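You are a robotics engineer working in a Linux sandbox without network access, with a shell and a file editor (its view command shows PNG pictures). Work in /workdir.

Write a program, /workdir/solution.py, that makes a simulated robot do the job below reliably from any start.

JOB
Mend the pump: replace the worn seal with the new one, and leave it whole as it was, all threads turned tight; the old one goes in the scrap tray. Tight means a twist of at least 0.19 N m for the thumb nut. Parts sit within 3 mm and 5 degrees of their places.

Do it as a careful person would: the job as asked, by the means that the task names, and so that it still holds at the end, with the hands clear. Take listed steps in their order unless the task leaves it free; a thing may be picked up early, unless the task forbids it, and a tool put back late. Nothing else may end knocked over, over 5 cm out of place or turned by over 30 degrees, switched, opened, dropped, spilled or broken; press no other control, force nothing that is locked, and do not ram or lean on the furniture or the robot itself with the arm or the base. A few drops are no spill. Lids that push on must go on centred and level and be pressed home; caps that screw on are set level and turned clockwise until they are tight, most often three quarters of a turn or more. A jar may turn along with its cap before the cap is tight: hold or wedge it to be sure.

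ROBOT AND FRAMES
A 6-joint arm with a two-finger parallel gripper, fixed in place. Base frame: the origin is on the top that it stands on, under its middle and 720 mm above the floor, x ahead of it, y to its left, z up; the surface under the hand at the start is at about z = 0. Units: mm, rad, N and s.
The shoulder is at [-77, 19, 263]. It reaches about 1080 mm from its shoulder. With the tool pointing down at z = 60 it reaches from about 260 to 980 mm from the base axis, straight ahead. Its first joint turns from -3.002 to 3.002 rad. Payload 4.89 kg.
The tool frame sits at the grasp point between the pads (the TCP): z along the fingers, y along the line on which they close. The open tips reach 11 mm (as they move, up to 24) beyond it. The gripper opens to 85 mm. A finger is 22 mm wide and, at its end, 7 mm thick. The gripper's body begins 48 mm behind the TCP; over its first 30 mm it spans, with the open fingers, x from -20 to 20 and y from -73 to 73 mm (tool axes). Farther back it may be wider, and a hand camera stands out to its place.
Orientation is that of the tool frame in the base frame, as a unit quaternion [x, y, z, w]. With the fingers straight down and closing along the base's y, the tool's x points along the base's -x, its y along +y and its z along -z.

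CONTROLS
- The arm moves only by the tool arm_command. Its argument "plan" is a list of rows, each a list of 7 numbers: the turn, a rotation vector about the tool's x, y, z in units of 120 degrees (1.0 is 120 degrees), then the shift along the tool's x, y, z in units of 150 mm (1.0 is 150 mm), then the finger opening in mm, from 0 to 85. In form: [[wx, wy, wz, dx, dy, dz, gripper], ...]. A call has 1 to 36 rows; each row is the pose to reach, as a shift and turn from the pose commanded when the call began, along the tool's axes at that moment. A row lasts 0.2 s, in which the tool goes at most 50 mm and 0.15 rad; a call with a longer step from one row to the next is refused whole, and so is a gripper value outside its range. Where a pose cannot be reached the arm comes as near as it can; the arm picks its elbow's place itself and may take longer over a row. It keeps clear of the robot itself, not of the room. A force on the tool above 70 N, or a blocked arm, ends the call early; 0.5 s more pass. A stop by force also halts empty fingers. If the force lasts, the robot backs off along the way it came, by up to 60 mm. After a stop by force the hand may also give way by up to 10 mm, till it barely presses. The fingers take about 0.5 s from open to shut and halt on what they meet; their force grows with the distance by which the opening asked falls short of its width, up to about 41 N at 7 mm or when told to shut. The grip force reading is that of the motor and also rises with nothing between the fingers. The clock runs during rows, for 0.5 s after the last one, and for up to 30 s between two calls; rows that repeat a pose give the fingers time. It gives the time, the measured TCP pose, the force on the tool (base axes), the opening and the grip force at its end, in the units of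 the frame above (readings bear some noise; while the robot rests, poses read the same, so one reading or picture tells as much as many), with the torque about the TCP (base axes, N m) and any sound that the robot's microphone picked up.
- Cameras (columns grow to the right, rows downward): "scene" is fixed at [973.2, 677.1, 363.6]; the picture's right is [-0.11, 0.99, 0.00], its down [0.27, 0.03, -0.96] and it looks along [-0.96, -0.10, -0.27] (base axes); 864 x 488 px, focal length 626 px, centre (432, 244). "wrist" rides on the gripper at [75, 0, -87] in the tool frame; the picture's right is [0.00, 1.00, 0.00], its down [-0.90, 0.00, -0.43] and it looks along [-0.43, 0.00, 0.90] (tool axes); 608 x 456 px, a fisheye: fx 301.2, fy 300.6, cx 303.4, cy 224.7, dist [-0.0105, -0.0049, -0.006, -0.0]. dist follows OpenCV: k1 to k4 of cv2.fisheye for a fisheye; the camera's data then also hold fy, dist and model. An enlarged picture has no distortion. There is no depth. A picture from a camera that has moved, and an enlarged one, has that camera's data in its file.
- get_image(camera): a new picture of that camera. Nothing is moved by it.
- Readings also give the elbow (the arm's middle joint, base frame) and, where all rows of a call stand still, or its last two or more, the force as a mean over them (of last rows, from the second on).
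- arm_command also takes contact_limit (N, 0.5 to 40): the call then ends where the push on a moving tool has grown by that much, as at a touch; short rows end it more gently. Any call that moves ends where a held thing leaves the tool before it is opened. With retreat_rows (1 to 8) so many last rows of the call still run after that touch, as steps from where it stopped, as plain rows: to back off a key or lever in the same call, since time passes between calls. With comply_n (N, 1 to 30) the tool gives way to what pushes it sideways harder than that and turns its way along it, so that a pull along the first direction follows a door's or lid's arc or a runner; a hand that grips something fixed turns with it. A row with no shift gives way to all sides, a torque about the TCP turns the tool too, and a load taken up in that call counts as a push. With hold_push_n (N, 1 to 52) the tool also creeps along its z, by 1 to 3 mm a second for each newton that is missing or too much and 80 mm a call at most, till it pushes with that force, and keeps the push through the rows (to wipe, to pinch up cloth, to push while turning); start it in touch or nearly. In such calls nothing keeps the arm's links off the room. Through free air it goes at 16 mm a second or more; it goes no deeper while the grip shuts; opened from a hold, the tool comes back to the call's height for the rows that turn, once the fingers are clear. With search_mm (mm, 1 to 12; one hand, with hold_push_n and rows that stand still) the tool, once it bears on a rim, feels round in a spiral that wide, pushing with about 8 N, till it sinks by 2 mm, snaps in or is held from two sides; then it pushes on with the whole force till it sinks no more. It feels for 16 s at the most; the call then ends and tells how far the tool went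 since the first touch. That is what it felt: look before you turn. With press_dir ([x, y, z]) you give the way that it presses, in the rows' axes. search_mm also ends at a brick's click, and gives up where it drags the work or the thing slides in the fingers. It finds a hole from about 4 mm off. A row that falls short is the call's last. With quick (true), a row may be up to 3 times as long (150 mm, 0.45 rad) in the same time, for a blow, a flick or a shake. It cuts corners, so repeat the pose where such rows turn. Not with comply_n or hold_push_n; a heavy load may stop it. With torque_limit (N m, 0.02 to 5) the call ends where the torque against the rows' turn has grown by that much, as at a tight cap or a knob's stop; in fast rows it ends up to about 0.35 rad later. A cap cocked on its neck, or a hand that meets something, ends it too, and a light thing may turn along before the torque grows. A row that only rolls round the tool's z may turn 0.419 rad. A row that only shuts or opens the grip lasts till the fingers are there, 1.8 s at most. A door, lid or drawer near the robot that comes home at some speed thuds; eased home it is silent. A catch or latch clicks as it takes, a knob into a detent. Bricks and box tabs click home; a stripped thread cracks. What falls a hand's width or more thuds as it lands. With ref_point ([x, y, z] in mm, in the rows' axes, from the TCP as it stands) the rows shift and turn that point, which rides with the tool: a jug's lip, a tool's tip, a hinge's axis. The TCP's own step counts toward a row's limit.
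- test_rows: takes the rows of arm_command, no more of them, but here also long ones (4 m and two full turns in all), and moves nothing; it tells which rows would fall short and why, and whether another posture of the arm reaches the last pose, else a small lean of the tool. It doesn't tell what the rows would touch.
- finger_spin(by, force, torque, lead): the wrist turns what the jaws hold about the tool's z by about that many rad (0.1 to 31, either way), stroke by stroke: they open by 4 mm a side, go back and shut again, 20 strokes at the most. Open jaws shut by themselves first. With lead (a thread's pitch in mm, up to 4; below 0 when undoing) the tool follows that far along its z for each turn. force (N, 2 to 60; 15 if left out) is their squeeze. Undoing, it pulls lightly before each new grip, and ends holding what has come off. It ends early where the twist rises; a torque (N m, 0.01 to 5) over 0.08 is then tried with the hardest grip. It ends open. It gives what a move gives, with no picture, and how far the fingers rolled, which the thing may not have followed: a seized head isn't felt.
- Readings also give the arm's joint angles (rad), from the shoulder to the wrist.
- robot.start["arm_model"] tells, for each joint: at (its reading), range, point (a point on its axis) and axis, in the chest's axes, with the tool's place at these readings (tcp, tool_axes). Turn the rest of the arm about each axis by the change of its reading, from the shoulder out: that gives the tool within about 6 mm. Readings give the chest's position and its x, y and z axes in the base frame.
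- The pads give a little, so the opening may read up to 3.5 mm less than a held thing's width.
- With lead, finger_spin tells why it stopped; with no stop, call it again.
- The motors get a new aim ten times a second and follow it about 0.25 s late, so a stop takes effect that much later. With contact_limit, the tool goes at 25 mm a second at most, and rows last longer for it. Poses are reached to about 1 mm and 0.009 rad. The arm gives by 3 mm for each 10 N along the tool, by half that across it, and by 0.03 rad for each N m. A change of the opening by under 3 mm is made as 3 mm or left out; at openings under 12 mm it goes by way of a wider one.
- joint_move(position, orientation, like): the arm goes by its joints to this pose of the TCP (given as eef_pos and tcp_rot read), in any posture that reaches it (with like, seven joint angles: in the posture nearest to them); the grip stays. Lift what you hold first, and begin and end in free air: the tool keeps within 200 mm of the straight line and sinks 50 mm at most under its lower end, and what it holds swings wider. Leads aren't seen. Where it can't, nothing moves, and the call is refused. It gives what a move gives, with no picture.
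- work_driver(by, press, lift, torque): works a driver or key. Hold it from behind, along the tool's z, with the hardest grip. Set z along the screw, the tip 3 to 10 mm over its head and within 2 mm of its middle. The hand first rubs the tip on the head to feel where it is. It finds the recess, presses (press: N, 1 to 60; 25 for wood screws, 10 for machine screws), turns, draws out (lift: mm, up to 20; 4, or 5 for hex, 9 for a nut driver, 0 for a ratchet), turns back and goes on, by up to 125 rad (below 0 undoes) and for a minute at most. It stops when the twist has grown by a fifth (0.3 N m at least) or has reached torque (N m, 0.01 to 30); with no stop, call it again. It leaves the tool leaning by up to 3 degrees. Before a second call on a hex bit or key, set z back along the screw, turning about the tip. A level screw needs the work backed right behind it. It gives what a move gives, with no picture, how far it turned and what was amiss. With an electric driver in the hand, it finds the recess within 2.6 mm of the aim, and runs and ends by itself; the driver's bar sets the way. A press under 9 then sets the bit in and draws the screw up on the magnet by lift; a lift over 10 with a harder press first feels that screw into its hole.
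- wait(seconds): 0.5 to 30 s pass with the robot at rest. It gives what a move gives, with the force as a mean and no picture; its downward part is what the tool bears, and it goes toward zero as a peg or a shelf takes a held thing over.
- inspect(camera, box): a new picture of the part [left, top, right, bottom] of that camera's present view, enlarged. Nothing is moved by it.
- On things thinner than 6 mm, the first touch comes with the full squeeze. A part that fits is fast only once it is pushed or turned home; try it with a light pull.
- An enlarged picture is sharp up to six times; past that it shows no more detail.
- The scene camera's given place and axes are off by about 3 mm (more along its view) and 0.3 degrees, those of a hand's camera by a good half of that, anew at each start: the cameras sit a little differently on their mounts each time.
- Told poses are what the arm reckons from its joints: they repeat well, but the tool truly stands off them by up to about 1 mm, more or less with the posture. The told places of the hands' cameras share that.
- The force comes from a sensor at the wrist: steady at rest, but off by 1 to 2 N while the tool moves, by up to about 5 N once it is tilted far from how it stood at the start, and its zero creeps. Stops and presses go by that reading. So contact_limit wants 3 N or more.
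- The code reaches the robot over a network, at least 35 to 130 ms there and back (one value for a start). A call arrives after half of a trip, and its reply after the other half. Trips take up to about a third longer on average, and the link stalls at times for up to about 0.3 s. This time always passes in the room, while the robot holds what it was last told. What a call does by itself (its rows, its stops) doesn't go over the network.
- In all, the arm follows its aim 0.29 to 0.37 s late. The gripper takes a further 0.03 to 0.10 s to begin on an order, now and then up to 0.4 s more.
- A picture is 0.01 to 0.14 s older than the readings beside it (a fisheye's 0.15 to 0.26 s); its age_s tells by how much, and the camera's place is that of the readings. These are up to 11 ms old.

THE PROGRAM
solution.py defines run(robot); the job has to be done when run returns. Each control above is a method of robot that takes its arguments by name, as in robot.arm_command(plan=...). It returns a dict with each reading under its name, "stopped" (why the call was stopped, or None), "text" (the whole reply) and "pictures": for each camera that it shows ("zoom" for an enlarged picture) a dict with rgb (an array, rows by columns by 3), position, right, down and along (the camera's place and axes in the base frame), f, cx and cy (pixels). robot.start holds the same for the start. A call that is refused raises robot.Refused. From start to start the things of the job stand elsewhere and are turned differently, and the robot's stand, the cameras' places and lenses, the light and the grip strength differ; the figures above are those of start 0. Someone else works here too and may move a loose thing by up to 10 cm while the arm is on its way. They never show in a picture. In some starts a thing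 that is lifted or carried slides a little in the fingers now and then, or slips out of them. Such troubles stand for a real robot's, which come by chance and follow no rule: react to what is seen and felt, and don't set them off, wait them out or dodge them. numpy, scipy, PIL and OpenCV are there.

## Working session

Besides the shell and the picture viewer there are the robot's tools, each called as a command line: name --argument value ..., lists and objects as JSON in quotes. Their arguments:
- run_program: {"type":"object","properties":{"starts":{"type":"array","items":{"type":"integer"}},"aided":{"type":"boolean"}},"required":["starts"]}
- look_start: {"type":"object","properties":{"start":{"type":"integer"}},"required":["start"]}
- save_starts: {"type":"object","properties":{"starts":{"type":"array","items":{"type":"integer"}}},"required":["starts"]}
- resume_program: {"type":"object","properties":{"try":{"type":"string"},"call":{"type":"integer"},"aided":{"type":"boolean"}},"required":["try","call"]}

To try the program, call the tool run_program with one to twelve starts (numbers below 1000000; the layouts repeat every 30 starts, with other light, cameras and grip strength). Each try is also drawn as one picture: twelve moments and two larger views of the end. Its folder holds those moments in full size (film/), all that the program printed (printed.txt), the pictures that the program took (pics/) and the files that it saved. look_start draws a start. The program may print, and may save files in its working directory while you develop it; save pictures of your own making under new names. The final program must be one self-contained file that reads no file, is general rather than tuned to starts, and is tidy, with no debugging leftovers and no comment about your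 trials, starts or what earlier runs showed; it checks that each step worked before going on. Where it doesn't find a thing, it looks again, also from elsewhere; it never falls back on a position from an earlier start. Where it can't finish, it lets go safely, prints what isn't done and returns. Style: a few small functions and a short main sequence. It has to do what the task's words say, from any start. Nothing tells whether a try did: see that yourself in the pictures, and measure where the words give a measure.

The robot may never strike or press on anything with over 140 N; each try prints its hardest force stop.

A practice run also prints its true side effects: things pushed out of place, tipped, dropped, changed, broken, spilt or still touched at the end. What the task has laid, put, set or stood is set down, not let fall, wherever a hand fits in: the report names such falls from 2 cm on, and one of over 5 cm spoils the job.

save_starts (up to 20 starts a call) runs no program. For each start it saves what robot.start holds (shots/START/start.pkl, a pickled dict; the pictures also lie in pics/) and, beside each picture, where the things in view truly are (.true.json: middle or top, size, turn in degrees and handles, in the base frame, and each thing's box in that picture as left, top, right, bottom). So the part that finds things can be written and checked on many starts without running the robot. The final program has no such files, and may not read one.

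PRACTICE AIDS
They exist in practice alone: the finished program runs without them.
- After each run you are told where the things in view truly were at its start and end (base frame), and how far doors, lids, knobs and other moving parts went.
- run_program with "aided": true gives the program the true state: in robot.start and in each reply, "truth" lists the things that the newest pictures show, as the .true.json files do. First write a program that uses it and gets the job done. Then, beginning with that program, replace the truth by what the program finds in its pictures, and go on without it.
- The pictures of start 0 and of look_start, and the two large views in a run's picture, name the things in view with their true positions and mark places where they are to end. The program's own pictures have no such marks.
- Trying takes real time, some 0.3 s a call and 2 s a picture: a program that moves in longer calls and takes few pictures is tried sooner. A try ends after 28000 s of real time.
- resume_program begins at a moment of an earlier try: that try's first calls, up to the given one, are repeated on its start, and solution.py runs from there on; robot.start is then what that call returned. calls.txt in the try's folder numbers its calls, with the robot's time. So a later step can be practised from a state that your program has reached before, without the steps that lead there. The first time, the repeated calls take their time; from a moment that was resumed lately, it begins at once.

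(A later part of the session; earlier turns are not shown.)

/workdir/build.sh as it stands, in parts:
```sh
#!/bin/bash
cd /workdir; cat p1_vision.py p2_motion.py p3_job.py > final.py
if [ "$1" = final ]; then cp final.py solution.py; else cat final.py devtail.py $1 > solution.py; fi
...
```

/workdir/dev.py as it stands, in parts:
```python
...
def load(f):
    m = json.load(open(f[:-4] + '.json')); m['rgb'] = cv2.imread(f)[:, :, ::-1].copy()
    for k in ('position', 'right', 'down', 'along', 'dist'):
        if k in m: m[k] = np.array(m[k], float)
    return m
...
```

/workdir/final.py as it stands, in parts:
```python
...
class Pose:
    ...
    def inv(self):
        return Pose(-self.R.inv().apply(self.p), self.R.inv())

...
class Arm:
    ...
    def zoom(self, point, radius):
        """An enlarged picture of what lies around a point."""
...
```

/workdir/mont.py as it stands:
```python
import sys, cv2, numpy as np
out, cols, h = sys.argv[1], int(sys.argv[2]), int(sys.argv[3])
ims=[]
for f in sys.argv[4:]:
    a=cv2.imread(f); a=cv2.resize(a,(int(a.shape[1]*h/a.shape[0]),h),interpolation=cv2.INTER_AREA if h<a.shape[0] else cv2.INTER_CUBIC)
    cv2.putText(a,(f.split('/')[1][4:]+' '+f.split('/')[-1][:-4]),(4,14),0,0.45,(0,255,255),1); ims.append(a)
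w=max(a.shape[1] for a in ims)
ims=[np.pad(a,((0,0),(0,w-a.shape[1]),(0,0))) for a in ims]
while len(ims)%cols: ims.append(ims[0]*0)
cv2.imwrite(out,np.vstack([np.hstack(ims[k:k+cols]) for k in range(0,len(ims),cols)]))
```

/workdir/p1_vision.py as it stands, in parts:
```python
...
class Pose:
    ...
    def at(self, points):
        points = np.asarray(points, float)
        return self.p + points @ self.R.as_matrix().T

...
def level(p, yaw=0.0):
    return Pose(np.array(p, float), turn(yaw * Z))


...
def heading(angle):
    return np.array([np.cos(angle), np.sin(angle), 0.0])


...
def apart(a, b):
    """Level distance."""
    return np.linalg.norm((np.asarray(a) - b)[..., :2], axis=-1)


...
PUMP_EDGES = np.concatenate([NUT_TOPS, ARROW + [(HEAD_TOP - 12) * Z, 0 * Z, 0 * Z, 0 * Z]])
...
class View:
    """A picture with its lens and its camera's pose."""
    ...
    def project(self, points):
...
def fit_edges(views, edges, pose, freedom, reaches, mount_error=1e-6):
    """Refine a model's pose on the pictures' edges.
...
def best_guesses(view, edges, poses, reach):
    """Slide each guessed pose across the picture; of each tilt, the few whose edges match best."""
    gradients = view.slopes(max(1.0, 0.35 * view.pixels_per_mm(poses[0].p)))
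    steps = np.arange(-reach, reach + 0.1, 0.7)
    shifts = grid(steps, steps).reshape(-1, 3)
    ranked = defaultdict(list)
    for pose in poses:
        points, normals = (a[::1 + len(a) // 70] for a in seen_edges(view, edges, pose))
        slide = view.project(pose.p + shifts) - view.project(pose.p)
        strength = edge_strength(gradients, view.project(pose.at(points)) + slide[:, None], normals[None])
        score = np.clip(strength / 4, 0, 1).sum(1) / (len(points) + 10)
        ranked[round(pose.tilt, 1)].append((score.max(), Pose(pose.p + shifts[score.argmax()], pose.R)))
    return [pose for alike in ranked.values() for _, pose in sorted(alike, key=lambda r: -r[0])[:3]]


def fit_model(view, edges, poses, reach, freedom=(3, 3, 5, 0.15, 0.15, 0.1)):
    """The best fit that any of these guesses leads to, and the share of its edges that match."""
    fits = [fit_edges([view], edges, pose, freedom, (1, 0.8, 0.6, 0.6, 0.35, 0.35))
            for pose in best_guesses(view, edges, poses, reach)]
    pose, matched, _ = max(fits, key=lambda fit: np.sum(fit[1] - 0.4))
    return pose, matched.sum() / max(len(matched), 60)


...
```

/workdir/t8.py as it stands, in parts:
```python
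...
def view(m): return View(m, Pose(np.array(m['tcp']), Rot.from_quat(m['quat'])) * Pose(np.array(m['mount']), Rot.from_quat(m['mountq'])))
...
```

```bash
cd /workdir && for s in 60 61 62 64 66 68 73 79 81 83 87 88; do echo == $s $(grep -B1 look_in_hand runs/022_start$s/trace.txt | grep -v '^--' | paste - - | sed -E 's/.*<\[([^]]*)\].*> ([0-9.]+)\).*lean (\S+) w (\S+)/[\1|\2|w\4]/' | tr -s ' '); done; for s in 60 79; do echo == $s; grep -v -e blobs -e fit_model -e "changed by as much" -e choose_grasp runs/022_start$s/trace.txt | grep -B3 -A4 RAISED | cut -c1-200; done; grep -h "two views" runs/022*/trace.txt; cat runs/022_start61/printed.txt; ls runs/022_start61
```

```text
== 60 [ 0.4 -0.1 20.1|0.92|w24.8] [ 0.2 -0.1 19.9|0.92|w24.8] [-0. -0.1 10.5|0.79|w75.9] [-0.6 -0.1 20.1|0.93|w22.1] [-1.2 -0. 20.3|0.91|w22.1] [-1.4 -0.1 20.6|0.82|w22.1] [-0.4 -0.1 11.2|0.84|w75.9] [-0.4 -0.1 11.2|0.79|w75.9] [-1.1 -0.1 20.1|0.90|w24.4] [-1.1 -0.1 20.1|0.89|w24.4] [-0.1 -0.1 19.7|0.89|w24.4] [-0. -0.1 19.6|0.91|w24.4]
== 61 [ 0.1 -0. 19.7|0.88|w24.8] [ 0.2 -0. 20.3|0.92|w24.8] [ 2.2 0. 11.5|0.76|w75.9] [ 0.4 -0. 20.1|0.80|w21.9] [ 0.9 0. 19.6|0.91|w21.6] [ 0.4 -0. 20.2|0.67|w21.6] [ 0.7 0. 11.3|0.83|w75.9] [ 0.6 -0. 11.4|0.78|w75.9] [-0.2 -0. 19. |0.85|w24.3] [-0.3 -0. 19.1|0.87|w24.3] [ 4.2 -0.1 21.7|0.82|w24.0] [ 0.3 -0. 19.6|0.87|w24.3] [ 0.5 0. 19.2|0.84|w24.3]
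== 62 [ 0.3 -0.1 20. |0.91|w24.8] [-0. -0. 20.5|0.91|w24.3] [ 0.2 -0.1 11.2|0.81|w76.0] [-0.6 -0. 20.1|0.85|w22.1] [-0.1 -0. 19.4|0.86|w22.1] [-0. -0. 19.2|0.76|w22.1] [ 0.3 0. 11.8|0.83|w76.0] [ 0.2 -0. 11.8|0.81|w76.0] [-0.7 -0. 20.3|0.91|w24.8] [-0.8 -0.1 20.5|0.91|w24.8] [ 0.4 -0.1 19.5|0.92|w24.3] [ 0.4 -0. 19.4|0.91|w24.3]
== 64 [ 0.1 -0. 20. |0.94|w24.8] [ 0. -0.1 20.6|0.97|w24.8] [-1.2 0. 9.8|0.87|w76.0] [ 0.5 -0.1 20.3|0.80|w21.9] [-1.7 -0. 20.4|0.84|w21.9] [-1.6 -0. 20.2|0.83|w21.9] [-2. 0. 9.3|0.87|w76.0] [-2. 0. 9.4|0.85|w76.0] [-1.7 -0. 19.8|0.94|w24.8] [-1.7 -0.1 19.8|0.96|w24.8] [-0.5 0. 19. |0.92|w24.8] [-0.6 -0. 19.2|0.96|w24.8]
== 66 [ 0.2 -0.1 20.2|0.90|w24.8] [-0.2 -0.1 20.8|0.91|w24.8] [ 0.7 -0.1 10.1|0.84|w76.0] [ 0.7 -0.1 20.7|0.89|w22.0] [ 0.7 -0.1 21.3|0.91|w21.6] [ 0.7 -0.1 21.3|0.82|w21.6] [-0.3 -0. 9.3|0.85|w76.0] [-0.4 -0.1 9.4|0.88|w76.0] [-0.6 -0.1 19.4|0.90|w24.8] [-0.6 -0.1 19.4|0.92|w24.8] [ 0.6 -0.1 19.1|0.91|w24.8] [ 0.5 -0.1 19.2|0.92|w24.8]
== 68 [ 0.2 -0.2 20. |0.94|w24.8] [ 0.2 -0.2 19.7|0.94|w24.8] [ 0.8 -0.1 9.6|0.79|w75.9] [-0.9 -0.1 21. |0.92|w22.1] [ 1. -0.1 20.4|0.89|w21.4] [ 1. -0.1 20.5|0.86|w21.4] [ 0.2 -0.1 9.1|0.86|w75.9] [ 0.1 -0.1 9.2|0.81|w75.9] [ 1. -0.2 19.7|0.91|w24.8] [ 1.1 -0.1 19.5|0.92|w24.8] [ 0. -0.1 19.4|0.92|w24.8] [ 0.1 -0.1 19.3|0.92|w24.8]
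== 73 [ 0.1 0.1 19.9|0.88|w24.9] [-0.2 0.1 20. |0.92|w24.9] [0.8 0.1 9.6|0.76|w75.9] [-0. 0.1 20.1|0.94|w21.9] [-0.5 0.1 20.9|0.76|w21.9] [-0.3 0.1 20.5|0.69|w21.9] [2.3 0.1 9.7|0.67|w75.9] [2.3 0.1 9.8|0.70|w75.9] [ 0.4 0.1 19.2|0.90|w24.9] [ 0.6 0.1 18.9|0.86|w24.9] [ 0.7 0.1 20.4|0.87|w24.9] [ 0.6 0.1 20.4|0.91|w24.9]
== 79 [-0.7 0.1 20.4|0.89|w24.8] [ 0.1 0.1 20.3|0.88|w24.8] [0. 0.2 9.1|0.82|w76.0] [ 0.4 0.1 20.5|0.80|w22.1] [ 0.8 0.1 18.4|0.86|w21.1] [ 0.8 0.1 18.3|0.68|w21.1] [-0.1 0.2 9.3|0.82|w76.0] [-0. 0.1 9.4|0.84|w76.0] [ 0.5 0.1 19.7|0.90|w24.8] [ 0.5 0.2 19.8|0.88|w24.8] [ 0.8 0.1 18.9|0.89|w24.8] [ 1. 0.1 18.6|0.87|w24.8]
== 81 [ 0.1 0.1 21. |0.91|w24.8] [-0.3 0. 19.9|0.92|w24.8] [-0. 0.1 9. |0.78|w76.0] [-0.4 0.1 20.2|0.94|w22.0]
== 83 [ 0.4 -0. 20.1|0.92|w24.8] [-0.1 -0. 20.2|0.94|w24.8] [-0.3 -0. 10.6|0.82|w76.0] [-0.6 -0. 20.6|0.95|w22.0]
== 87 [-0.8 -0.3 20. |0.93|w24.9] [ 0.1 -0.3 20.1|0.92|w24.9] [ 0.7 -0.2 8.7|0.87|w75.9] [-0.6 -0.2 20.2|0.93|w21.9] [ 0.5 -0.2 21.2|0.92|w21.9] [ 0.4 -0.2 21.3|0.86|w21.9] [ 0. -0.2 8.6|0.74|w75.9] [-0.1 -0.2 8.8|0.86|w75.9] [ 0.7 -0.3 19.1|0.92|w24.9] [ 0.5 -0.3 19.3|0.90|w24.9] [-0. -0.3 19.6|0.92|w24.9] [ 0.1 -0.3 19.5|0.91|w24.9]
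== 88 [ 0. -0. 20.1|0.94|w24.8] [ 0.1 -0. 20.5|0.93|w24.8] [0.2 0. 9.2|0.82|w76.0] [-0.2 -0. 20.5|0.81|w21.9]
== 60
379.9 c183 find  new seal [161.5 613.9  55.5] -> <[162.5 614.4  55.9] y-0.6 t0.6> 
379.9 c183 bring  new seal None   -> [162.5 614.4  55.9] 
387.9 c187 find  pump head [347.2 520.9  14.5] -> <[348.  521.2  14.7] y45.0 t0.8> 
398.4 c192 grip_on RAISED the pump head is not in the fingers
408.9 c198 find  pump head [348.  521.7  12. ] -> <[313.8 442.8  14.1] y43.2 t1.1> 
420.6 c203 grip_on  pump head <[313.8 442.8  14.1] y43.2 t1.1> -> None 
426.7 c206 look_in_hand -> None lean 0.5 w 75.9
431.5 c208 look_in_hand -> None lean 0.4 w 75.9
== 79
335.4 c161 spot_tray   -> [ 252.6 -821.6    4. ] 
335.4 c161 bring  worn seal [ 270.1 -600.    55.5]   -> [ 249.5 -821.4    7.6] 
344.6 c166 find  new seal None -> <[ 363.8 -491.9    3.1] y-0.5 t0.8> 
354.9 c171 grip_on RAISED the new seal is not in the fingers
364.2 c176 find  new seal [ 363.7 -492.2    5.5] -> <[ 376.2 -547.     3.8] y0.5 t0.7> 
374.5 c181 grip_on  new seal <[ 376.2 -547.     5.5] y0.5 t0.7> -> None 
379.7 c184 look_in_hand -> None lean -0.5 w 21.1
384.9 c186 look_in_hand -> None lean 0.1 w 21.1
19.5 c9 two views <[162.7 615.    0. ] y44.9 t0.0> 0.85
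730.9 c356 two views <[162.9 615.   -0.1] y44.9 t0.0> 0.79
20.2 c10 two views <[233.3 686.   -0. ] y45.2 t0.0> 0.82
865.1 c409 two views <[232.9 685.7   0. ] y45.3 t0.3> 0.78
19.5 c9 two views <[233.1 686.1  -0. ] y44.9 t0.0> 0.88
743.1 c361 two views <[233.3 686.1   0.2] y44.9 t0.1> 0.72
20.6 c9 two views <[ 685.8 -233.6   -0. ] y-44.8 t0.0> 0.88
735.2 c342 two views <[ 685.6 -233.6   -0.1] y-44.8 t0.2> 0.67
19.2 c9 two views <[231.7 684.1   0. ] y45.3 t0.0> 0.48
34.4 c16 two views <[233.5 685.9   0. ] y45.3 t0.0> 0.86
708.3 c360 two views <[233.4 685.8  -0.3] y45.2 t0.1> 0.67
22.3 c10 two views <[ 686.2 -232.7   -0. ] y-45.0 t0.0> 0.86
866.7 c409 two views <[ 686.5 -232.6    0.5] y-45.0 t0.3> 0.57
20.8 c10 two views <[233.4 686.3   0. ] y45.2 t0.0> 0.82
735.0 c358 two views <[233.6 686.2   0.1] y45.1 t0.1> 0.63
20.6 c10 two views <[ 270.1 -600.    -0. ] y-89.9 t0.0> 0.79
732.9 c361 two views <[ 269.2 -599.9   -0.2] y-89.9 t0.6> 0.77
22.2 c10 two views <[304.1 756.5   0. ] y44.9 t0.0> 0.84
18.7 c9 two views <[339.9 721.4   0. ] y45.0 t0.0> 0.88
20.0 c9 two views <[ 320.3 -549.9   -0. ] y-90.0 t0.0> 0.87
733.3 c340 two views <[ 321.4 -549.9   -0.1] y-90.0 t0.6> 0.75
20.8 c10 two views <[339.5 721.2   0. ] y45.2 t0.0> 0.86
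Trying again: the thumb nut is not in the fingers.
Trying again: the thumb nut is not in the fingers.
Trying again: the thumb nut sits askew in the fingers.
Trying again: the thumb nut is not in the fingers.
Trying again: the thumb nut is not in the fingers.
The pump is mended.
calls.txt
film
film.png
pics
printed.txt
solution.py
trace.txt
```

```bash
cd /workdir && grep -v -e blobs -e fit_model -e "changed by as much" -e choose_grasp runs/014_start43/trace.txt | sed 's/ft_force.*grip_force: [0-9.]* |//' | cut -c1-180 | tail -45; ls runs/022_start83/pics | sed -n 1,200p | tr '\n' ' '; sed -n 105,150p runs/022_start83/calls.txt | cut -c1-120
```

```text
441.0 c221 look_in_hand -> None lean -0.1 w 75.9
448.9 c224 seat  [233.  686.1  62. ] -0.78 84.00 -> None err [-0.5 -0.3  0.2]
458.5 c230 find  pump head [232.1 686.3  62. ] -> <[232.7 687.   63.4] y45.2 t1.2> 
458.5 c230 bring  pump head [275.  519.7  13.1]   -> [232.7 687.   63.4] 
465.4 c234 find  thumb nut [276.6 630.9   7.2] -> <[276.7 631.2   8.6] y0.1 t4.5> 
475.0 c239 grip_on RAISED the thumb nut is not in the fingers
482.3 c244 find  thumb nut [276.8 631.2   7.5] -> <[328.9 591.2   8.5] y0.1 t4.6> 
491.9 c249 grip_on  thumb nut <[328.9 591.2   8.5] y0.1 t4.6> -> None 
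496.9 c252 look_in_hand -> None lean 0.6 w 24.3
500.0 c254 look_in_hand -> None lean 0.6 w 24.3
504.5 c257 seat  [213.3 666.2  87.7] -0.78 84.00 -> None err [ 0.  -0.5  0.6]
589.5 c293    ! eef_pos: [213.1, 665.9, 102.6] |  stopped in row 3: the torque grew by the amount asked; the commanded pose is now the measured one
596.1 c298 final_twist  [213.3 666.2   0. ] 81.70 -> True twist 0.45
605.7 c304 find  thumb nut [213.5 666.3  81.5] -> <[213.9 666.7  80.6] y0.1 t3.2> 
605.7 c304 bring  thumb nut [276.6 630.9   7.2]   -> [213.9 666.7  80.6] 
612.1 c308 find  thumb nut [328.8 591.6   9. ] -> <[255.9 534.9   7.8] y0.0 t1.8> 
621.9 c313 grip_on  thumb nut <[255.9 534.9   7.8] y0.0 t1.8> -> None 
626.9 c316 look_in_hand -> None lean 0.8 w 24.8
628.7 c317    ! eef_pos: [252.3, 679.3, 125.0] |  heard: thud | stopped in row 5: the held thing left the tool; the commanded pose is now the measured one
628.7 c317 seat RAISED the thumb nut is not in the fingers
643.3 c326 find  thumb nut [252.3 679.3  57.5] -> <[184.8 530.7   3.7] y0.0 t2.4> 
653.0 c331 grip_on  thumb nut <[184.8 530.7   7.5] y0.0 t2.4> -> None 
658.0 c334 look_in_hand -> None lean 1.3 w 24.0
661.2 c336 look_in_hand -> None lean 1.2 w 24.0
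666.4 c339 seat  [252.7 706.   87.7] -0.78 84.00 -> None err [ 0.1  0.1 -5.4]
678.0 c345    ! eef_pos: [252.5, 706.0, 109.6] |  stopped in row 4: the torque grew by the amount asked; the commanded pose is now the measured one
699.1 c365 final_twist  [252.7 706.   -0. ] 86.93 -> False twist 0.02
842.0 c422    ! eef_pos: [302.3, 630.5, 132.1] |  heard: thud | stopped in row 9: the held thing left the tool; the commanded pose is now the measured one
842.0 c422 set_down RAISED the thumb nut is not in the fingers
853.1 c429 find  thumb nut [302.3 630.5   7.5] -> <[287.3 646.8   6.3] y0.3 t8.5> 
862.7 c434 grip_on  thumb nut <[287.3 646.8   7.5] y0.3 t8.5> -> None 
867.7 c437 look_in_hand -> None lean 1.0 w 24.3
870.4 c439 look_in_hand -> None lean 0.7 w 24.3
875.3 c442 seat  [252.7 706.   87.7] -0.78 84.00 -> None err [-0.  -0.2 -5.1]
887.0 c448    ! eef_pos: [252.9, 705.6, 109.5] |  stopped in row 3: the torque grew by the amount asked; the commanded pose is now the measured one
908.3 c468 final_twist  [252.7 706.   -0. ] 86.98 -> False twist -0.02
915.6 c473    ! eef_pos: [252.6, 706.4, 109.4] |  stopped in row 4: the torque grew by the amount asked; the commanded pose is now the measured one
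928.3 c484 final_twist  [252.7 706.   -0. ] 86.87 -> True twist 0.37
938.5 c490 find  thumb nut [252.8 706.3  81.5] -> <[251.3 708.4  85.8] y1.1 t16.1> 
998.8 c518 unscrew  [252.7 706.   -0. ] 83.33 -> None 
1002.5 c520 look_in_hand RAISED the thumb nut cannot be made out in the fingers
1009.8 c523    ! eef_pos: [324.7, 594.5, 50.1] |  heard: thud | stopped in row 3: the held thing left the tool; the commanded pose is now the measured one
1009.8 c523 set_down RAISED the thumb nut is not in the fingers
1030.5 c533 find RAISED the thumb nut was not found
1030.5 c533 bring RAISED the thumb nut was not found
000_scene.json 000_scene.png 000_wrist.json 000_wrist.png 001_scene.json 001_scene.png 003_wrist.json 003_wrist.png 005_zoom.json 005_zoom.png 010_zoom.json 010_zoom.png 016_zoom.json 016_zoom.png 019_wrist.json 019_wrist.png 021_zoom.json 021_zoom.png 025_zoom.json 025_zoom.png 079_zoom.json 079_zoom.png 088_wrist.json 088_wrist.png 090_zoom.json 090_zoom.png 094_zoom.json 094_zoom.png 096_wrist.json 096_wrist.png 098_zoom.json 098_zoom.png 102_zoom.json 102_zoom.png 151_zoom.json 151_zoom.png 156_wrist.json 156_wrist.png 158_zoom.json 158_zoom.png 162_zoom.json 162_zoom.png 164_zoom.json 164_zoom.png 167_zoom.json 167_zoom.png 169_wrist.json 169_wrist.png 171_zoom.json 171_zoom.png 175_zoom.json 175_zoom.png 176_wrist.json 176_wrist.png 186_zoom.json 186_zoom.png 194_wrist.json 194_wrist.png 196_zoom.json 196_zoom.png 199_zoom.json 199_zoom.png 201_wrist.json 201_wrist.png 203_zoom.json 203_zoom.png 206_zoom.json 206_zoom.png 209_wrist.json 209_wrist.png 210_wrist.json 210_wrist.png 219_zoom.json 219_zoom.png 222_wrist.json 222_wrist.png 229_wrist.json 229_wrist.png 231_zoom.json 231_zoom.png 105 181.7 s arm_command
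106 182.8 s arm_command
107 183.8 s arm_command
108 187.7 s arm_command
109 188.7 s arm_command
110 192.3 s arm_command
111 193.4 s arm_command
112 194.4 s arm_command
113 198.1 s arm_command
114 199.1 s arm_command
115 202.6 s arm_command
116 203.6 s arm_command
117 204.6 s arm_command
118 208.3 s arm_command
119 210.7 s arm_command
120 213.2 s arm_command
121 214.2 s wait
122 214.2 s inspect
123 218.9 s arm_command
124 220.1 s arm_command
125 221.3 s arm_command
126 223.3 s arm_command
127 223.4 s get_image
128 224.5 s wait
129 224.6 s inspect
130 227.4 s arm_command
131 228.5 s wait
132 228.5 s inspect
133 230.6 s wait
134 230.6 s inspect
135 233.8 s arm_command
136 234.8 s wait
137 234.9 s inspect
138 237.3 s arm_command
139 237.4 s get_image
140 238.5 s wait
141 238.5 s inspect
142 241.4 s arm_command
143 242.5 s wait
144 242.5 s inspect
145 243.5 s get_image
146 245.6 s arm_command
147 246.6 s arm_command
148 247.7 s arm_command
149 251.1 s arm_command
150 253.0 s arm_command
```

```bash
cd /workdir && P=runs/022_start83/pics; python3 mont.py v/a.png 3 400 $P/156_wrist.png $P/158_zoom.png $P/162_zoom.png $P/164_zoom.png $P/169_wrist.png $P/176_wrist.png; python3 - <<'E'
import json
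for n in ('156_wrist','158_zoom','169_wrist'):
    print(json.load(open(f'/workdir/runs/022_start83/pics/{n}.json')).get('position'))
E
```

```text
[445.1, 617.3, 387.3]
[445.1, 617.3, 387.3]
[444.4, 617.9, 387.1]
```

View /workdir/v/a.png

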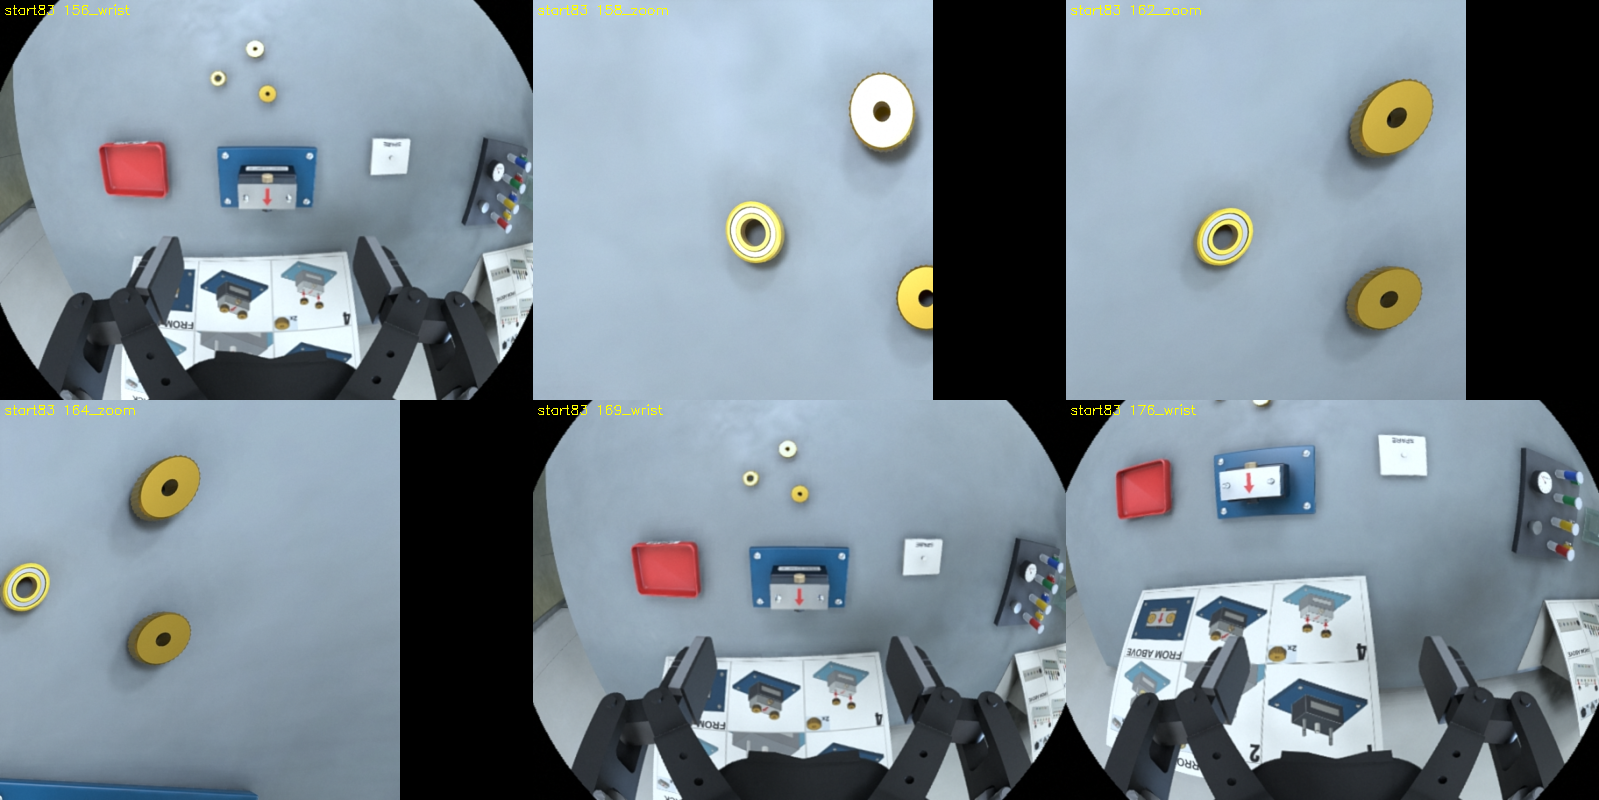

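```bash
cd /workdir
head -8 runs/022_start66/trace.txt | cut -c1-150; ls runs/022_start66/pics | head -24 | tr '\n' ' '; cat dev.py; grep -h find_pump runs/022*/trace.txt | cut -c1-80; grep -h "calibrate" runs/022*/trace.txt | cut -c1-120
```

```text
4.6 c2 fit_model -> (<[231.3 684.4   2.4] y45.3 t0.0> 0.97) 
4.6 c2 find_pump  -> <[231.3 684.4   0. ] y45.3 t0.0> 
19.2 c9 two views <[231.7 684.1   0. ] y45.3 t0.0> 0.48
34.4 c16 two views <[233.5 685.9   0. ] y45.3 t0.0> 0.86
34.4 c16 calibrate -> <[233.5 685.9   0. ] y45.3 t0.0> mount [ 73.8  -0.4 -84.9]
36.4 c17 blobs   thumb nut -> ([215.2 667.4  81.5] [250.3 705.8  81.5] [210.9 668.8  81.5] [185.4 685.6  17.5] [232.5 734.7  17.5] [141.4 706.5   7.5]
37.5 c18 fit_model -> (<[214.5 665.2  83.5] y0.6 t1.5> 0.87) 
41.4 c20 fit_model -> (<[213.9 666.7  80.7] y0.1 t1.2> 0.94) 
000_scene.json 000_scene.png 000_wrist.json 000_wrist.png 001_scene.json 001_scene.png 003_wrist.json 003_wrist.png 005_zoom.json 005_zoom.png 010_zoom.json 010_zoom.png 016_zoom.json 016_zoom.png 021_zoom.json 021_zoom.png 027_zoom.json 027_zoom.png 030_wrist.json 030_wrist.png 032_zoom.json 032_zoom.png 036_zoom.json 036_zoom.png import json, glob, cv2, numpy as np
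from scipy.spatial.transform import Rotation as Rot
def load(f):
    m = json.load(open(f[:-4] + '.json')); m['rgb'] = cv2.imread(f)[:, :, ::-1].copy()
    for k in ('position', 'right', 'down', 'along', 'dist'):
        if k in m: m[k] = np.array(m[k], float)
    return m
def tr(m, name, near=None):
    t = [x for x in m['truth'] if x['name'] == name]
    if near is not None: t.sort(key=lambda x: np.linalg.norm(np.array(x['centre'][:2]) - near[:2]))
    return t[0] if t else None
import pickle
def scene(s, cam='scene'):
    st = pickle.load(open(f'shots/{s}/start.pkl', 'rb')); m = dict(st['pictures'][cam])
    t = json.load(open(f'shots/{s}/pics/000_scene.true.json')); m['truth'] = t if isinstance(t, list) else t.get('things', t)
    return m
4.5 c2 find_pump  -> <[161.7 613.3   0. ] y45.0 t0.0> 
5.2 c3 find_pump  -> <[235.  688.4   0. ] y45.3 t0.0> 
4.3 c2 find_pump  -> <[233.4 689.1   0. ] y44.9 t0.0> 
5.0 c2 find_pump  -> <[ 685.3 -235.6    0. ] y-44.8 t0.0> 
4.6 c2 find_pump  -> <[231.3 684.4   0. ] y45.3 t0.0> 
6.3 c3 find_pump  -> <[ 689.1 -233.     0. ] y-45.0 t0.0> 
5.6 c3 find_pump  -> <[232.5 685.9   0. ] y45.0 t0.0> 
5.6 c3 find_pump  -> <[ 269.9 -599.3    0. ] y-90.0 t0.0> 
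6.7 c3 find_pump  -> <[305.2 754.1   0. ] y44.8 t0.0> 
4.3 c2 find_pump  -> <[338.3 723.    0. ] y45.0 t0.0> 
4.2 c2 find_pump  -> <[ 321.1 -548.7    0. ] y-90.0 t0.0> 
5.6 c3 find_pump  -> <[339.5 718.8   0. ] y45.2 t0.0> 
19.5 c9 calibrate -> <[162.7 615.    0. ] y44.9 t0.0> mount [ 74.1   0.1 -86.7]
20.2 c10 calibrate -> <[233.3 686.   -0. ] y45.2 t0.0> mount [ 77.3   0.2 -92.2]
19.5 c9 calibrate -> <[233.1 686.1  -0. ] y44.9 t0.0> mount [ 77.7   0.2 -89.6]
20.6 c9 calibrate -> <[ 685.8 -233.6   -0. ] y-44.8 t0.0> mount [ 75.3   2.2 -89.7]
34.4 c16 calibrate -> <[233.5 685.9   0. ] y45.3 t0.0> mount [ 73.8  -0.4 -84.9]
22.3 c10 calibrate -> <[ 686.2 -232.7   -0. ] y-45.0 t0.0> mount [ 77.6  -0.2 -91.9]
20.8 c10 calibrate -> <[233.4 686.3   0. ] y45.2 t0.0> mount [ 73.9   0.4 -86.7]
20.6 c10 calibrate -> <[ 270.1 -600.    -0. ] y-89.9 t0.0> mount [ 75.2  -0.3 -90.7]
22.2 c10 calibrate -> <[304.1 756.5   0. ] y44.9 t0.0> mount [ 73.9   0.9 -84.5]
18.7 c9 calibrate -> <[339.9 721.4   0. ] y45.0 t0.0> mount [ 77.1  -1.4 -86.7]
20.0 c9 calibrate -> <[ 320.3 -549.9   -0. ] y-90.0 t0.0> mount [ 75.2  -0.4 -89. ]
20.8 c10 calibrate -> <[339.5 721.2   0. ] y45.2 t0.0> mount [ 73.1   0.2 -87.2]
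```

```bash
cd /workdir && cat > t15.py <<'E'
from dev import *
from p1_vision import *
import re
np.set_printoptions(precision=1, suppress=True, linewidth=200)
CL=(4, 3, 3, 2, 1.5, 1, 0.6, 0.6, 0.35, 0.35)
rng=np.random.default_rng(0)
for d in sorted(glob.glob('runs/022_start*')):
    t=open(d+'/trace.txt').read()
    x,y,yaw=map(float,re.search(r'calibrate -> <\[\s*(\S+)\s+(\S+)\s+\S+\s*\] y(\S+)',t).groups())
    zs=sorted(glob.glob(d+'/pics/*zoom.png'))[1:3]
    vs=[View(load(f)) for f in zs]
    true=level([x,y,0],np.radians(yaw))
    res=[]
    for k in range(6):
        g=level(true.p+3.5*heading(k*1.05+.3),true.yaw+rng.normal()*0.008)
        a,m,o=fit_edges(vs,PUMP_EDGES,g,(3,3,0,0,0,.03),CL,2.0)
        seen=[fit_model(v,PUMP_EDGES,[g],9,(3,3,3,0,0,.03))[0].p for v in vs]
        g2=level(np.mean(seen,0)*[1,1,0],g.yaw)
        b,m2,o2=fit_edges(vs,PUMP_EDGES,g2,(3,3,0,0,0,.03),CL,2.0)
        res.append(f'{apart(a.p,true.p):.1f}/{m.mean():.2f} {apart(b.p,true.p):.1f}/{m2.mean():.2f}')
    print(d[-2:],' | '.join(res), o2)
E
time python3 t15.py
```

```text
60 2.8/0.47 0.9/0.84 | 0.9/0.85 0.9/0.84 | 0.9/0.84 0.9/0.85 | 3.0/0.47 0.9/0.85 | 0.9/0.84 0.9/0.84 | 0.9/0.50 0.9/0.84 [0.3 0.4 1.2]
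61 0.9/0.83 0.9/0.83 | 2.3/0.17 0.9/0.83 | 2.3/0.47 0.9/0.83 | 2.2/0.15 0.9/0.83 | 0.9/0.83 0.9/0.83 | 0.9/0.83 0.9/0.83 [ 0.1  0.  -5.2]
62 0.8/0.87 0.8/0.87 | 0.8/0.88 0.8/0.87 | 0.8/0.88 0.8/0.87 | 2.8/0.17 0.8/0.87 | 2.2/0.15 0.8/0.87 | 2.5/0.49 0.8/0.88 [ 0.2 -1.3 -3. ]
64 2.7/0.49 1.0/0.88 | 4.1/0.48 2.5/0.50 | 2.9/0.48 2.4/0.48 | 4.6/0.10 1.0/0.89 | 3.3/0.50 1.0/0.88 | 2.5/0.49 3.2/0.48 [-0.2  0.3 -2.5]
66 1.0/0.88 1.0/0.88 | 1.0/0.89 1.0/0.88 | 1.0/0.88 1.0/0.88 | 1.0/0.88 1.0/0.88 | 1.5/0.35 1.0/0.88 | 1.5/0.51 1.0/0.89 [-0.2  0.   2.7]
68 0.6/0.88 0.6/0.87 | 0.6/0.87 0.6/0.87 | 0.6/0.87 0.6/0.87 | 0.6/0.87 0.6/0.87 | 0.6/0.87 0.6/0.87 | 2.7/0.11 0.6/0.87 [-0.2 -0.2 -5. ]
73 0.5/0.79 0.5/0.78 | 0.5/0.78 0.5/0.78 | 0.5/0.78 0.5/0.78 | 2.8/0.24 0.5/0.78 | 2.8/0.45 0.5/0.78 | 0.5/0.78 0.5/0.78 [-0.2  0.8  1.1]
79 3.4/0.47 0.9/0.80 | 0.9/0.80 0.9/0.79 | 0.9/0.79 0.9/0.80 | 0.9/0.79 0.9/0.79 | 4.6/0.09 0.9/0.79 | 3.4/0.45 0.9/0.79 [-0.4  1.2 -2.9]
81 2.0/0.47 0.7/0.84 | 2.0/0.47 0.7/0.84 | 0.7/0.84 0.7/0.84 | 0.7/0.84 0.7/0.84 | 0.7/0.84 0.7/0.84 | 0.7/0.84 0.7/0.84 [ 0.7 -0.1  3.1]
83 3.8/0.50 0.5/0.87 | 2.6/0.48 0.5/0.87 | 0.5/0.88 0.5/0.87 | 3.7/0.48 0.5/0.87 | 3.8/0.08 0.5/0.87 | 2.3/0.49 0.5/0.87 [-1.3 -1.7 -0.1]
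87 1.8/0.50 1.5/0.88 | 1.5/0.88 1.5/0.88 | 1.5/0.88 1.5/0.88 | 1.5/0.88 1.5/0.88 | 4.6/0.10 1.5/0.88 | 4.2/0.10 1.5/0.88 [-0.2  0.4 -1.4]
88 4.3/0.48 0.3/0.85 | 4.0/0.08 0.3/0.85 | 3.0/0.48 0.3/0.85 | 4.2/0.49 0.3/0.85 | 0.3/0.85 0.3/0.85 | 3.4/0.49 0.3/0.85 [0.6 1.9 0.9]
real	0m11.679s
user	0m11.485s
sys	0m0.834s
```

```bash
cd /workdir && python3 - <<'E'
s=open('t15.py').read()
s=s.replace("""        b,m2,o2=fit_edges(vs,PUMP_EDGES,g2,(3,3,0,0,0,.03),CL,2.0)
""","""        sh=Pose(vs[0].camera.R.inv().apply(g2.p-seen[0]))
        v2=[View(v.lens,v.camera*sh) for v in vs]
        b,m2,o2=fit_edges(v2,PUMP_EDGES,g2,(3,3,0,0,0,.03),(2,1.5,1,.6,.6,.35,.35),2.0); o2=o2+sh.p
""").replace("3.5*heading","4.5*heading").replace("{apart(a.p,true.p):.1f}/{m.mean():.2f} ","")
open('t15.py','w').write(s)
E
time python3 t15.py
```

```text
60 0.9/0.84 | 0.9/0.85 | 0.9/0.85 | 0.9/0.85 | 0.9/0.84 | 0.9/0.85 [0.3 0.4 1.3]
61 0.9/0.82 | 1.5/0.53 | 3.0/0.46 | 0.9/0.81 | 0.9/0.48 | 0.9/0.48 [ 0.1 -1.6 -5.8]
62 0.8/0.88 | 0.8/0.87 | 0.8/0.87 | 1.9/0.47 | 0.8/0.87 | 0.8/0.87 [ 0.2 -1.3 -3. ]
64 1.0/0.88 | 0.7/0.52 | 2.4/0.45 | 1.0/0.88 | 1.0/0.88 | 1.5/0.50 [ 3.4  0.6 -2.3]
66 1.0/0.88 | 1.0/0.88 | 1.0/0.89 | 1.0/0.89 | 1.0/0.88 | 1.0/0.88 [-0.2  0.   2.7]
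68 0.6/0.86 | 0.6/0.87 | 0.6/0.86 | 0.6/0.87 | 1.6/0.51 | 0.6/0.86 [-0.2 -0.2 -5. ]
73 0.5/0.78 | 0.5/0.79 | 0.5/0.79 | 0.5/0.79 | 0.5/0.80 | 0.5/0.79 [-0.2  0.8  1.1]
79 3.4/0.46 | 0.9/0.79 | 1.1/0.48 | 0.9/0.79 | 0.9/0.80 | 0.9/0.78 [-0.4  1.2 -2.9]
81 2.4/0.45 | 0.7/0.84 | 0.7/0.85 | 0.7/0.85 | 0.7/0.85 | 0.7/0.84 [ 0.7 -0.1  3.1]
83 0.5/0.87 | 0.5/0.87 | 0.5/0.87 | 0.5/0.87 | 2.3/0.48 | 2.3/0.51 [-1.3 -3.3 -0.9]
87 2.9/0.53 | 1.5/0.88 | 1.5/0.88 | 1.5/0.87 | 1.5/0.88 | 3.0/0.49 [-1.1  1.5 -0.8]
88 0.6/0.53 | 0.3/0.85 | 1.7/0.52 | 0.3/0.86 | 0.4/0.51 | 0.3/0.85 [0.6 1.9 1. ]
real	0m9.353s
user	0m9.928s
sys	0m0.457s
```

```bash
cd /workdir && python3 - <<'E'
s=open('p1_vision.py').read()
old="""        slide = view.project(pose.p + shifts) - view.project(pose.p)
"""
new="""        middle = pose.at(edges[:, 0].mean(0))
        slide = view.project(middle + shifts) - view.project(middle)
"""
assert old in s
open('p1_vision.py','w').write(s.replace(old,new))
E
time python3 t15.py
```

```text
60 0.9/0.85 | 0.9/0.85 | 0.9/0.85 | 0.9/0.85 | 0.9/0.84 | 0.9/0.84 [0.3 0.4 1.3]
61 0.9/0.81 | 0.9/0.80 | 0.9/0.80 | 0.9/0.81 | 0.9/0.80 | 0.9/0.80 [ 0.1  0.  -5.3]
62 0.8/0.87 | 0.8/0.87 | 0.8/0.87 | 0.8/0.87 | 0.8/0.86 | 0.8/0.86 [ 0.2 -1.3 -3. ]
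64 1.0/0.88 | 1.0/0.88 | 1.0/0.88 | 1.0/0.88 | 1.0/0.88 | 1.0/0.88 [ 2.4  0.6 -2.3]
66 1.0/0.89 | 1.0/0.89 | 1.0/0.89 | 1.0/0.88 | 1.0/0.88 | 1.0/0.89 [-0.2  0.   2.7]
68 0.6/0.86 | 0.6/0.86 | 0.6/0.86 | 0.6/0.86 | 0.6/0.86 | 0.6/0.87 [-0.2 -0.2 -5. ]
73 0.5/0.79 | 0.5/0.79 | 0.5/0.79 | 0.5/0.79 | 0.5/0.79 | 0.5/0.79 [-0.2  0.8  1.1]
79 0.9/0.79 | 0.9/0.79 | 0.9/0.79 | 0.9/0.79 | 0.9/0.79 | 0.9/0.78 [-0.4  1.2 -3. ]
81 0.7/0.84 | 0.7/0.85 | 0.7/0.85 | 0.7/0.85 | 0.7/0.85 | 0.7/0.85 [ 0.7 -0.1  3.1]
83 0.5/0.87 | 0.5/0.87 | 0.5/0.87 | 0.5/0.87 | 0.5/0.87 | 0.5/0.87 [-1.3 -1.7 -0.1]
87 1.5/0.88 | 1.5/0.87 | 1.5/0.87 | 1.5/0.88 | 1.5/0.87 | 1.5/0.88 [-0.2  0.4 -1.4]
88 0.3/0.85 | 0.3/0.85 | 0.3/0.86 | 0.3/0.85 | 0.3/0.85 | 0.3/0.85 [0.6 1.9 0.9]
real	0m8.985s
user	0m9.615s
sys	0m0.394s
```

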